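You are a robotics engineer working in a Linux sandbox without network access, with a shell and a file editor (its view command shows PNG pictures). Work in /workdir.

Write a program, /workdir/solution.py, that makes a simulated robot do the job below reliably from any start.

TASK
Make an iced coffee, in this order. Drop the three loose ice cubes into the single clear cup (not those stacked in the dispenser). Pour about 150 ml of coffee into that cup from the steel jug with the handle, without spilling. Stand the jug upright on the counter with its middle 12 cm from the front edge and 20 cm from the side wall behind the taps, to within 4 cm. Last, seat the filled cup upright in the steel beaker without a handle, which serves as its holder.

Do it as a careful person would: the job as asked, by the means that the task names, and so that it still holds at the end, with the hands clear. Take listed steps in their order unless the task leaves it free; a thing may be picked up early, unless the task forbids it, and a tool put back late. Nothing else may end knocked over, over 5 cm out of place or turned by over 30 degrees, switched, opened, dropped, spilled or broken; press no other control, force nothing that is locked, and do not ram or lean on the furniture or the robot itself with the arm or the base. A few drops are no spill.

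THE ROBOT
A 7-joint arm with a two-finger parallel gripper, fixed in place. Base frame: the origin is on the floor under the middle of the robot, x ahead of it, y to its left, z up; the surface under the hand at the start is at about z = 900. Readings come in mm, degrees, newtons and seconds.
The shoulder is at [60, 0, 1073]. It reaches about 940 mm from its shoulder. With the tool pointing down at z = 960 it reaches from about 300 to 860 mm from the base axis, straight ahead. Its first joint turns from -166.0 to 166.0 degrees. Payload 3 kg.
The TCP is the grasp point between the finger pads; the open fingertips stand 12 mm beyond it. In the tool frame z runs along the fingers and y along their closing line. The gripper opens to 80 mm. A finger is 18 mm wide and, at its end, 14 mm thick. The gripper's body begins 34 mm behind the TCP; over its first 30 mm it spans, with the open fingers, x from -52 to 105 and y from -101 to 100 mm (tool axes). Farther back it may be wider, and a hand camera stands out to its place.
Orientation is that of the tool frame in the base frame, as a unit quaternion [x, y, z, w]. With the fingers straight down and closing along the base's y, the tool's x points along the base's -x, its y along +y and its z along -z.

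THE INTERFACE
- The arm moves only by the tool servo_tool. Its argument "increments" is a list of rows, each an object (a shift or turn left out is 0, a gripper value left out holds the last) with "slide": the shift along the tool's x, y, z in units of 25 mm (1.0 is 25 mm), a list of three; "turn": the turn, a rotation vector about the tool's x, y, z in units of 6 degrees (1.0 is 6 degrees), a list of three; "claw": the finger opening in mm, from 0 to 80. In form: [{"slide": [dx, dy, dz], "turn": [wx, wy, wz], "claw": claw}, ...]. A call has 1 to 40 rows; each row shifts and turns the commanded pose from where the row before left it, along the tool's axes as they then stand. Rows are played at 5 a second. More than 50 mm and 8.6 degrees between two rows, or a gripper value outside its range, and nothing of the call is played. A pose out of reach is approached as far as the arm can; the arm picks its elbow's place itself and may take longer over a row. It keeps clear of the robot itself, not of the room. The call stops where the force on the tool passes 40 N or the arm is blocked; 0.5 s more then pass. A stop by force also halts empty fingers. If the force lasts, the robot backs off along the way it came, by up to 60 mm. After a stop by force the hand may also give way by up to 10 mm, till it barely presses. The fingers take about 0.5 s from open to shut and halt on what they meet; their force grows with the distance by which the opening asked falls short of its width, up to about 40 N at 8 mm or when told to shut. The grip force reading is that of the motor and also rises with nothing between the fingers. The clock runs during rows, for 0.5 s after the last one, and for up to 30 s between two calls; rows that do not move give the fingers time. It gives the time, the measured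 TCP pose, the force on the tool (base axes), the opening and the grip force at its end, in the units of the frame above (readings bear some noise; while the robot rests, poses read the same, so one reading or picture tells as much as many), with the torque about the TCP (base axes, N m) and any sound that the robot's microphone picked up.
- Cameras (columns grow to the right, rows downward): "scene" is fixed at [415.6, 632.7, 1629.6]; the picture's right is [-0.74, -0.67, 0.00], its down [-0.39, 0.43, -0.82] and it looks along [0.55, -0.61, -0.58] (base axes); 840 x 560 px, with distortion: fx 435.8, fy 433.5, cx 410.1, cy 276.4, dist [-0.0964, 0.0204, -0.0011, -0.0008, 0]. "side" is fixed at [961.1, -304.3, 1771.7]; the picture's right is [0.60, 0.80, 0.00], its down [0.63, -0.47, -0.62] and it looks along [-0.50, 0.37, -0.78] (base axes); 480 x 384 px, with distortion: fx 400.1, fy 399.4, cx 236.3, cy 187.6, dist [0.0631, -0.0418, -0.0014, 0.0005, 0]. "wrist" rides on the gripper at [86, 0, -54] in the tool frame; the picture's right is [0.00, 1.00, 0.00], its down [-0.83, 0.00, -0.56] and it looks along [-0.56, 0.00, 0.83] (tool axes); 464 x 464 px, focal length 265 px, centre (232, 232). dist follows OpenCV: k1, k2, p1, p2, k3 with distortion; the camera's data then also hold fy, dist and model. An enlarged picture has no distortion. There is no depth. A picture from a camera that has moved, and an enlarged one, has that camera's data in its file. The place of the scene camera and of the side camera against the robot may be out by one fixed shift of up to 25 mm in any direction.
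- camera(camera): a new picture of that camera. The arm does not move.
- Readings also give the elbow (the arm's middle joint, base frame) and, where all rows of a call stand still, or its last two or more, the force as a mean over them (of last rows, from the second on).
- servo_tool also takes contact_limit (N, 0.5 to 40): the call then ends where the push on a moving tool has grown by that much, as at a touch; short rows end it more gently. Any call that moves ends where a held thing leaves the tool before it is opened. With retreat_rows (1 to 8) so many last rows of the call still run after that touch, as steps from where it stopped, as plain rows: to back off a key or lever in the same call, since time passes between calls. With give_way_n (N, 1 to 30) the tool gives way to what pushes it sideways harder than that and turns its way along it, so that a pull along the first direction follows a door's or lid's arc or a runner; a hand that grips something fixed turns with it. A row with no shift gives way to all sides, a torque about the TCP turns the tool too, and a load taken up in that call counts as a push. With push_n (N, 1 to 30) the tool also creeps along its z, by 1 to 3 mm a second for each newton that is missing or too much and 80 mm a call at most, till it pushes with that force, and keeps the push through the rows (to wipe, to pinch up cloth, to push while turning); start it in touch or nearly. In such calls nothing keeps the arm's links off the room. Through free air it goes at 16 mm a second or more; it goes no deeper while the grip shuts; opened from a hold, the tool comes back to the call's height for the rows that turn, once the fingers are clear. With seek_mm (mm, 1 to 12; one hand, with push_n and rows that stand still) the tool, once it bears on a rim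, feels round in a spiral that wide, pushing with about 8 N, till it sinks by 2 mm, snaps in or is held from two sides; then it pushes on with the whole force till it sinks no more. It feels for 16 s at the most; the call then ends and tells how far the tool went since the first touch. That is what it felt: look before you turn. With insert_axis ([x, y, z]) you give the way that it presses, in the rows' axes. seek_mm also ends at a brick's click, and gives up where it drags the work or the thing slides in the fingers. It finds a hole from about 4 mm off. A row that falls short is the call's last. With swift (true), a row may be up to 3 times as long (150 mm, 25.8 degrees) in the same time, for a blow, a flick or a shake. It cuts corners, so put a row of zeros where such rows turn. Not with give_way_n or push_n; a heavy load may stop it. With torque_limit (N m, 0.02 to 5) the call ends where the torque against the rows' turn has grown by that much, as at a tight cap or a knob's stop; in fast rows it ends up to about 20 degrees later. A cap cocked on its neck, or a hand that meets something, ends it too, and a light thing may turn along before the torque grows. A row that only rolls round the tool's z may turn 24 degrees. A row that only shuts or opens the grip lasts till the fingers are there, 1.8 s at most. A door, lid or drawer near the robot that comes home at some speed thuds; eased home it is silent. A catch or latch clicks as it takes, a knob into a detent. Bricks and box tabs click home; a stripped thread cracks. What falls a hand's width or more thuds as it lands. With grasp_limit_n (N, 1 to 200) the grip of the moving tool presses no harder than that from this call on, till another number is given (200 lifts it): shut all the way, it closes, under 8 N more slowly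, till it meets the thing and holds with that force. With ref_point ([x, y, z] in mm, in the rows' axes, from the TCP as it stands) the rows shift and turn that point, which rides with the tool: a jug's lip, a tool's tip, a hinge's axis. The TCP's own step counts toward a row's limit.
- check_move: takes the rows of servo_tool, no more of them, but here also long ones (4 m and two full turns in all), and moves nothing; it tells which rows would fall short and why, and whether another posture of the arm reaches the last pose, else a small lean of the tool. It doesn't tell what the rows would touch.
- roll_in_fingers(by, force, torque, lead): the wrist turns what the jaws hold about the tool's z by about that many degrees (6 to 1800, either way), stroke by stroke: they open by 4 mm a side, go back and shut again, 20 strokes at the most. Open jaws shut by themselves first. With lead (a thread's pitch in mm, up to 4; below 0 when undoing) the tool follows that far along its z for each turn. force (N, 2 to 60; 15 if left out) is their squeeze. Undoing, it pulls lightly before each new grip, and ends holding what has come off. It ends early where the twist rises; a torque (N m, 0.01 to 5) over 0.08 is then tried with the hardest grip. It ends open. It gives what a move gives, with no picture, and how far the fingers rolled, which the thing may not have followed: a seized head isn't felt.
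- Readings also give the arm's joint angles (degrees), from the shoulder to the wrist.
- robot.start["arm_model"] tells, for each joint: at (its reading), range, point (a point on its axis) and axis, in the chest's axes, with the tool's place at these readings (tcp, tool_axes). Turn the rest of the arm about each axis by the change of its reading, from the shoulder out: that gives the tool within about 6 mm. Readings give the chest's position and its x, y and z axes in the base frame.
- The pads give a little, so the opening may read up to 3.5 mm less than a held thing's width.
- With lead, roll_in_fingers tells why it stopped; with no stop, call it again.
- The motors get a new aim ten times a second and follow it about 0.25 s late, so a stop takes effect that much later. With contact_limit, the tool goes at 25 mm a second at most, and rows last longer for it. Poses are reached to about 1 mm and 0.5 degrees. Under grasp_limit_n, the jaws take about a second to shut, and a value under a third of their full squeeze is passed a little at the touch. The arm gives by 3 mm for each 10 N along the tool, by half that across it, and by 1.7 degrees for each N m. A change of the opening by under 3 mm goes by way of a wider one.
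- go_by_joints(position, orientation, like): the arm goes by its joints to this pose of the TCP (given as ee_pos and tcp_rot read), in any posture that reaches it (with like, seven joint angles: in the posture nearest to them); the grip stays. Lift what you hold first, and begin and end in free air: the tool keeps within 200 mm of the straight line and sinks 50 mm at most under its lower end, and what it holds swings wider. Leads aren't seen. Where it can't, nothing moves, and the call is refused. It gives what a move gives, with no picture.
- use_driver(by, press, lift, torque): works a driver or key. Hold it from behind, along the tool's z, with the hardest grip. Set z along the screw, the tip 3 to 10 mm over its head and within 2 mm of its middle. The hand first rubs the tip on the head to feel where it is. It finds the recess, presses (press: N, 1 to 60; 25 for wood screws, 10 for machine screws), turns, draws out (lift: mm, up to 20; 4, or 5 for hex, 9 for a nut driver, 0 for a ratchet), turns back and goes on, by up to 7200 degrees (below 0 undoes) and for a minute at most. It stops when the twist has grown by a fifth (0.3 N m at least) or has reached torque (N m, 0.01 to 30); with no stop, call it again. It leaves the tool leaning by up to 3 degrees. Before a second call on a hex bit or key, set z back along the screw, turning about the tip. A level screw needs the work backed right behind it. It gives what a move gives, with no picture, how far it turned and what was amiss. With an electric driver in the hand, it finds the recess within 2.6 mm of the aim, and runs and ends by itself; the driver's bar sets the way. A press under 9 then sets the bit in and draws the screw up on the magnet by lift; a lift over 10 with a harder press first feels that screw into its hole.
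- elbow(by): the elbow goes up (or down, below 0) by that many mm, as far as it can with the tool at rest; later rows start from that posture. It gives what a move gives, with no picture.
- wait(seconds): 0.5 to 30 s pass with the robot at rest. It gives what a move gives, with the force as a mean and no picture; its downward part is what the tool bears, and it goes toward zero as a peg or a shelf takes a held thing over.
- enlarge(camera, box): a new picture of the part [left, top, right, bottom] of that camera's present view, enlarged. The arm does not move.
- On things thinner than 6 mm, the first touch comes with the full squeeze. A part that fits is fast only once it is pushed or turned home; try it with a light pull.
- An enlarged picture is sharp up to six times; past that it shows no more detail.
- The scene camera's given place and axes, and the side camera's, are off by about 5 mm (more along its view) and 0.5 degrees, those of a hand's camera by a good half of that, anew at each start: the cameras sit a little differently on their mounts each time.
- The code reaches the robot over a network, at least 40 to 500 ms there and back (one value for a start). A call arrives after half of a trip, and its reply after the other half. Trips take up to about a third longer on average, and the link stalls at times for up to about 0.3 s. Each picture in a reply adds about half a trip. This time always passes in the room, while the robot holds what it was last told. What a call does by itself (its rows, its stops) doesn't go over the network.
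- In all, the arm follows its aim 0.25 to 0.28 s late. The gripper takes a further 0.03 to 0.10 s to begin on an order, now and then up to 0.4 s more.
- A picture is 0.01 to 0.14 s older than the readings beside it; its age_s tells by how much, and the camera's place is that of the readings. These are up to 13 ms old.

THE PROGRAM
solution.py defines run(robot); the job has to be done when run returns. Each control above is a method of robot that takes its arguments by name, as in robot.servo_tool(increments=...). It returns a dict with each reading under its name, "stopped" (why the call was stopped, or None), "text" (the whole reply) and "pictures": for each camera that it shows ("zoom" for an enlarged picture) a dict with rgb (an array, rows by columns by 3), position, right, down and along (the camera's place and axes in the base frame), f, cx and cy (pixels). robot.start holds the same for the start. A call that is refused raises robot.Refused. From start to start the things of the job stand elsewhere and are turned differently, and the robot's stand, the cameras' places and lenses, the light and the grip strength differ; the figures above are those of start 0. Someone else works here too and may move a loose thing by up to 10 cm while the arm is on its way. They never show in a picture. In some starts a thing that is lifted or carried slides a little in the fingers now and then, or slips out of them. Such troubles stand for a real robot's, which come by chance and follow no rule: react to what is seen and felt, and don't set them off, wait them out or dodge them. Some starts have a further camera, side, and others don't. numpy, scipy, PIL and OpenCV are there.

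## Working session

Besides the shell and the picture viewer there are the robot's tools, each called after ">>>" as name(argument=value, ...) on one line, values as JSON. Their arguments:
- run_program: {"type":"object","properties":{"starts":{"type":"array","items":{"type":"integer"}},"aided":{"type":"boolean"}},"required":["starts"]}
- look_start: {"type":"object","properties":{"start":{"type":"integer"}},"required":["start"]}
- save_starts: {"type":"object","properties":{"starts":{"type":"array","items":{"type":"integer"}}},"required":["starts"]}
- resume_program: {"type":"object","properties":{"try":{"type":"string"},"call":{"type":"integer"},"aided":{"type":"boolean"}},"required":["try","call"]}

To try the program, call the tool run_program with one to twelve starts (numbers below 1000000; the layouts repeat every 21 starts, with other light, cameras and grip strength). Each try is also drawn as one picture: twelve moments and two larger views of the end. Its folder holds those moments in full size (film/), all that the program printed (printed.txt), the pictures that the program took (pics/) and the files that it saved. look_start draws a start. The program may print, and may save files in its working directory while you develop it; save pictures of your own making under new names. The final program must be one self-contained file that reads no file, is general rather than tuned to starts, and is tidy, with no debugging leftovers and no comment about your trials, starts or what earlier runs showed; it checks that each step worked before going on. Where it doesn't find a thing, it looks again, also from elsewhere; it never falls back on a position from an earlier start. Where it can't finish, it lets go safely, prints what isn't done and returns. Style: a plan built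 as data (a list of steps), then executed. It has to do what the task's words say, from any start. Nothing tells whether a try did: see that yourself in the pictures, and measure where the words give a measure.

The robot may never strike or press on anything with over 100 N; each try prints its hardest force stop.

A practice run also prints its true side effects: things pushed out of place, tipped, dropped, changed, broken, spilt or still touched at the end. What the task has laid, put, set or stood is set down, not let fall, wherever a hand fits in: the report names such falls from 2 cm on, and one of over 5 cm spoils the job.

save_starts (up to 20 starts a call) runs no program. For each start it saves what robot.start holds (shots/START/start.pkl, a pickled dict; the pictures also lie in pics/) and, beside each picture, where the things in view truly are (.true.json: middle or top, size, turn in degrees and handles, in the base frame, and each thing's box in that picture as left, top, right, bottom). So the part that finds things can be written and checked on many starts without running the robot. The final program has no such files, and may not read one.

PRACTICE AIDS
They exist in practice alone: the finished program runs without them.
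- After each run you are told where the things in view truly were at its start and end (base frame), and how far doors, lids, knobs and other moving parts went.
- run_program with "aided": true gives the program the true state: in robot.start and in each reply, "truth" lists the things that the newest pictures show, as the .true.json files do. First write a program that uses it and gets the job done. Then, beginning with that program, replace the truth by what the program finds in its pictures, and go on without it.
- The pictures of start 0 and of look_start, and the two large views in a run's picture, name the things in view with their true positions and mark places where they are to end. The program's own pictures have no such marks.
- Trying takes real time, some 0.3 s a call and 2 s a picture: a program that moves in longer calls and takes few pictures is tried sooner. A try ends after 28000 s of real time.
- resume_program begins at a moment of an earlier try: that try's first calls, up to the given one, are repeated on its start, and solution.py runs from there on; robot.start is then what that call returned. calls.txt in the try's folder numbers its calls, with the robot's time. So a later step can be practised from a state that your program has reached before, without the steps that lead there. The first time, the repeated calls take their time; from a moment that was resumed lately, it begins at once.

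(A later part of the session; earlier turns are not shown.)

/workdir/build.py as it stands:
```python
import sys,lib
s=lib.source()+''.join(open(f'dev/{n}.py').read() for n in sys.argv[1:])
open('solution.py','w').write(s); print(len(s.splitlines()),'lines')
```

>>> resume_program(try="053_start151", call=210, aided=true)

```text
start 151: the program ran to its end; ended at 494 s after 17 calls; force stops 0; side effects: none; picture: runs/054_start151/film.png
truly, at the start (base frame, mm): ice cube middle [453.0, 266.0, 909.0], turned 38.0 degrees; plastic cup middle [362.0, 461.0, 959.0], turned 31.0 degrees; ice cube middle [274.0, 272.0, 909.0], turned -126.0 degrees; ice cube middle [566.0, 163.0, 909.0], turned 30.0 degrees; steel milk jug middle [202.0, 386.0, 955.0], turned 52.0 degrees; right counter corner top [382.0, 269.0, 900.0], turned -45.0 degrees; steel beaker middle [298.0, 747.0, 944.0], turned -11.0 degrees; right pick-up tray middle [142.0, 532.0, 916.0], slid to 0.0 (shut 0.0, open 135.0); middle pick-up tray middle [-2.0, 676.0, 916.0], slid to 0.0 (shut 0.0, open 135.0)
truly, at the end (base frame, mm): ice cube middle [319.0, 753.0, 988.0], turned 30.0 degrees; plastic cup middle [300.0, 748.0, 989.0], turned 156.0 degrees; ice cube middle [304.0, 729.0, 988.0], turned -15.0 degrees; ice cube middle [282.0, 755.0, 987.0], turned -132.0 degrees; steel milk jug middle [441.0, 160.0, 955.0], turned -20.0 degrees; right counter corner top [382.0, 269.0, 900.0], turned -45.0 degrees; steel beaker middle [300.0, 748.0, 944.0], turned -11.0 degrees; right pick-up tray middle [142.0, 532.0, 916.0], slid to 0.0 (shut 0.0, open 135.0); middle pick-up tray middle [-2.0, 676.0, 916.0], slid to 0.0 (shut 0.0, open 135.0); ristretto key middle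 [650.0, 868.0, 1254.0], slid to -0.0 (shut 0.0, open 2.0); espresso key middle [671.0, 823.0, 1254.0], slid to -0.0 (shut 0.0, open 2.0)
truly, parts that move: right pick-up tray slides from 0 (shut) to 135 (open) mm: 0 at the start, 0 to 0 on the way, 0 at the end; middle pick-up tray slides from 0 (shut) to 135 (open) mm: 0 at the start, 0 to 0 on the way, 0 at the end; americano key slides from 0 (shut) to 2 (open) mm: -0 at the start, -0 to -0 on the way, -0 at the end; lungo key slides from 0 (shut) to 2 (open) mm: -0 at the start, -0 to -0 on the way, -0 at the end; hot water key slides from 0 (shut) to 2 (open) mm: -0 at the start, -0 to -0 on the way, -0 at the end; double key slides from 0 (shut) to 2 (open) mm: -0 at the start, -0 to -0 on the way, -0 at the end; rinse key slides from 0 (shut) to 2 (open) mm: -0 at the start, -0 to -0 on the way, -0 at the end; espresso key slides from 0 (shut) to 2 (open) mm: -0 at the start, -0 to -0 on the way, -0 at the end
start [ 261.8  737.6 1021.5] [0.12, -0.06, -2.53] [('plastic cup', [299.0, 748.0, 990.0], 1), ('steel beaker', [299.0, 748.0, 944.0], 0)]
stopped in row 4: the force on the tool changed by as much as was asked; the commanded pose now lies on the row's line, as far along as the tool got
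4 [ 261.8  737.7 1021. ] [0.1, 0.17, -0.27] [('plastic cup', [299.0, 748.0, 989.0], 0), ('steel beaker', [299.0, 748.0, 944.0], 0)]
stopped in row 4: the force on the tool changed by as much as was asked; the commanded pose now lies on the row's line, as far along as the tool got
4 [ 262.4  737.9 1021.3] [-0.01, -0.12, -2.0] [('plastic cup', [300.0, 748.0, 990.0], 1), ('steel beaker', [300.0, 748.0, 944.0], 0)]
stopped in row 4: the force on the tool changed by as much as was asked; the commanded pose now lies on the row's line, as far along as the tool got
4 [ 262.1  737.6 1021.3] [0.17, -0.09, -1.89] [('plastic cup', [300.0, 748.0, 990.0], 1), ('steel beaker', [300.0, 748.0, 944.0], 0)]
open [ 262.1  737.6 1021.3] [-0.21, -0.08, 0.12] [('plastic cup', [300.0, 748.0, 989.0], 1), ('steel beaker', [300.0, 748.0, 944.0], 0)]
up [ 261.7  737.4 1119.8] [0.05, 0.01, -0.03] [('plastic cup', [300.0, 748.0, 989.0], 1), ('steel beaker', [300.0, 748.0, 944.0], 0)]
```

```bash
cd /workdir && python3 build.py && cmp solution.py v/solution_d.py && echo restored
```

```text
1588 lines
restored
```

```bash
cd /workdir && cmp solution.py runs/053_start142/solution.py && echo "identical to the tried file"; grep -nE "open\(|truth|pickle|\.save|imwrite|imread|np\.load|TODO|debug|trial" solution.py; grep -nE "^import|^from|print\(" solution.py; python3 -m py_compile solution.py && echo compiles
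```

```text
identical to the tried file
7:import itertools
8:from contextlib import suppress
9:from dataclasses import dataclass, field, replace
10:from functools import cached_property
11:from operator import itemgetter
13:import cv2
14:import numpy as np
15:from scipy import ndimage
16:from scipy.spatial.transform import Rotation
1507:        print(f"{self.poured:.0f} ml are poured")
1577:            print(f"{step.what}: {trouble}")
1586:            print("not done:", "; ".join(left.what for left in PLAN[number:]))
1588:        print("done:", step.what)
compiles
```

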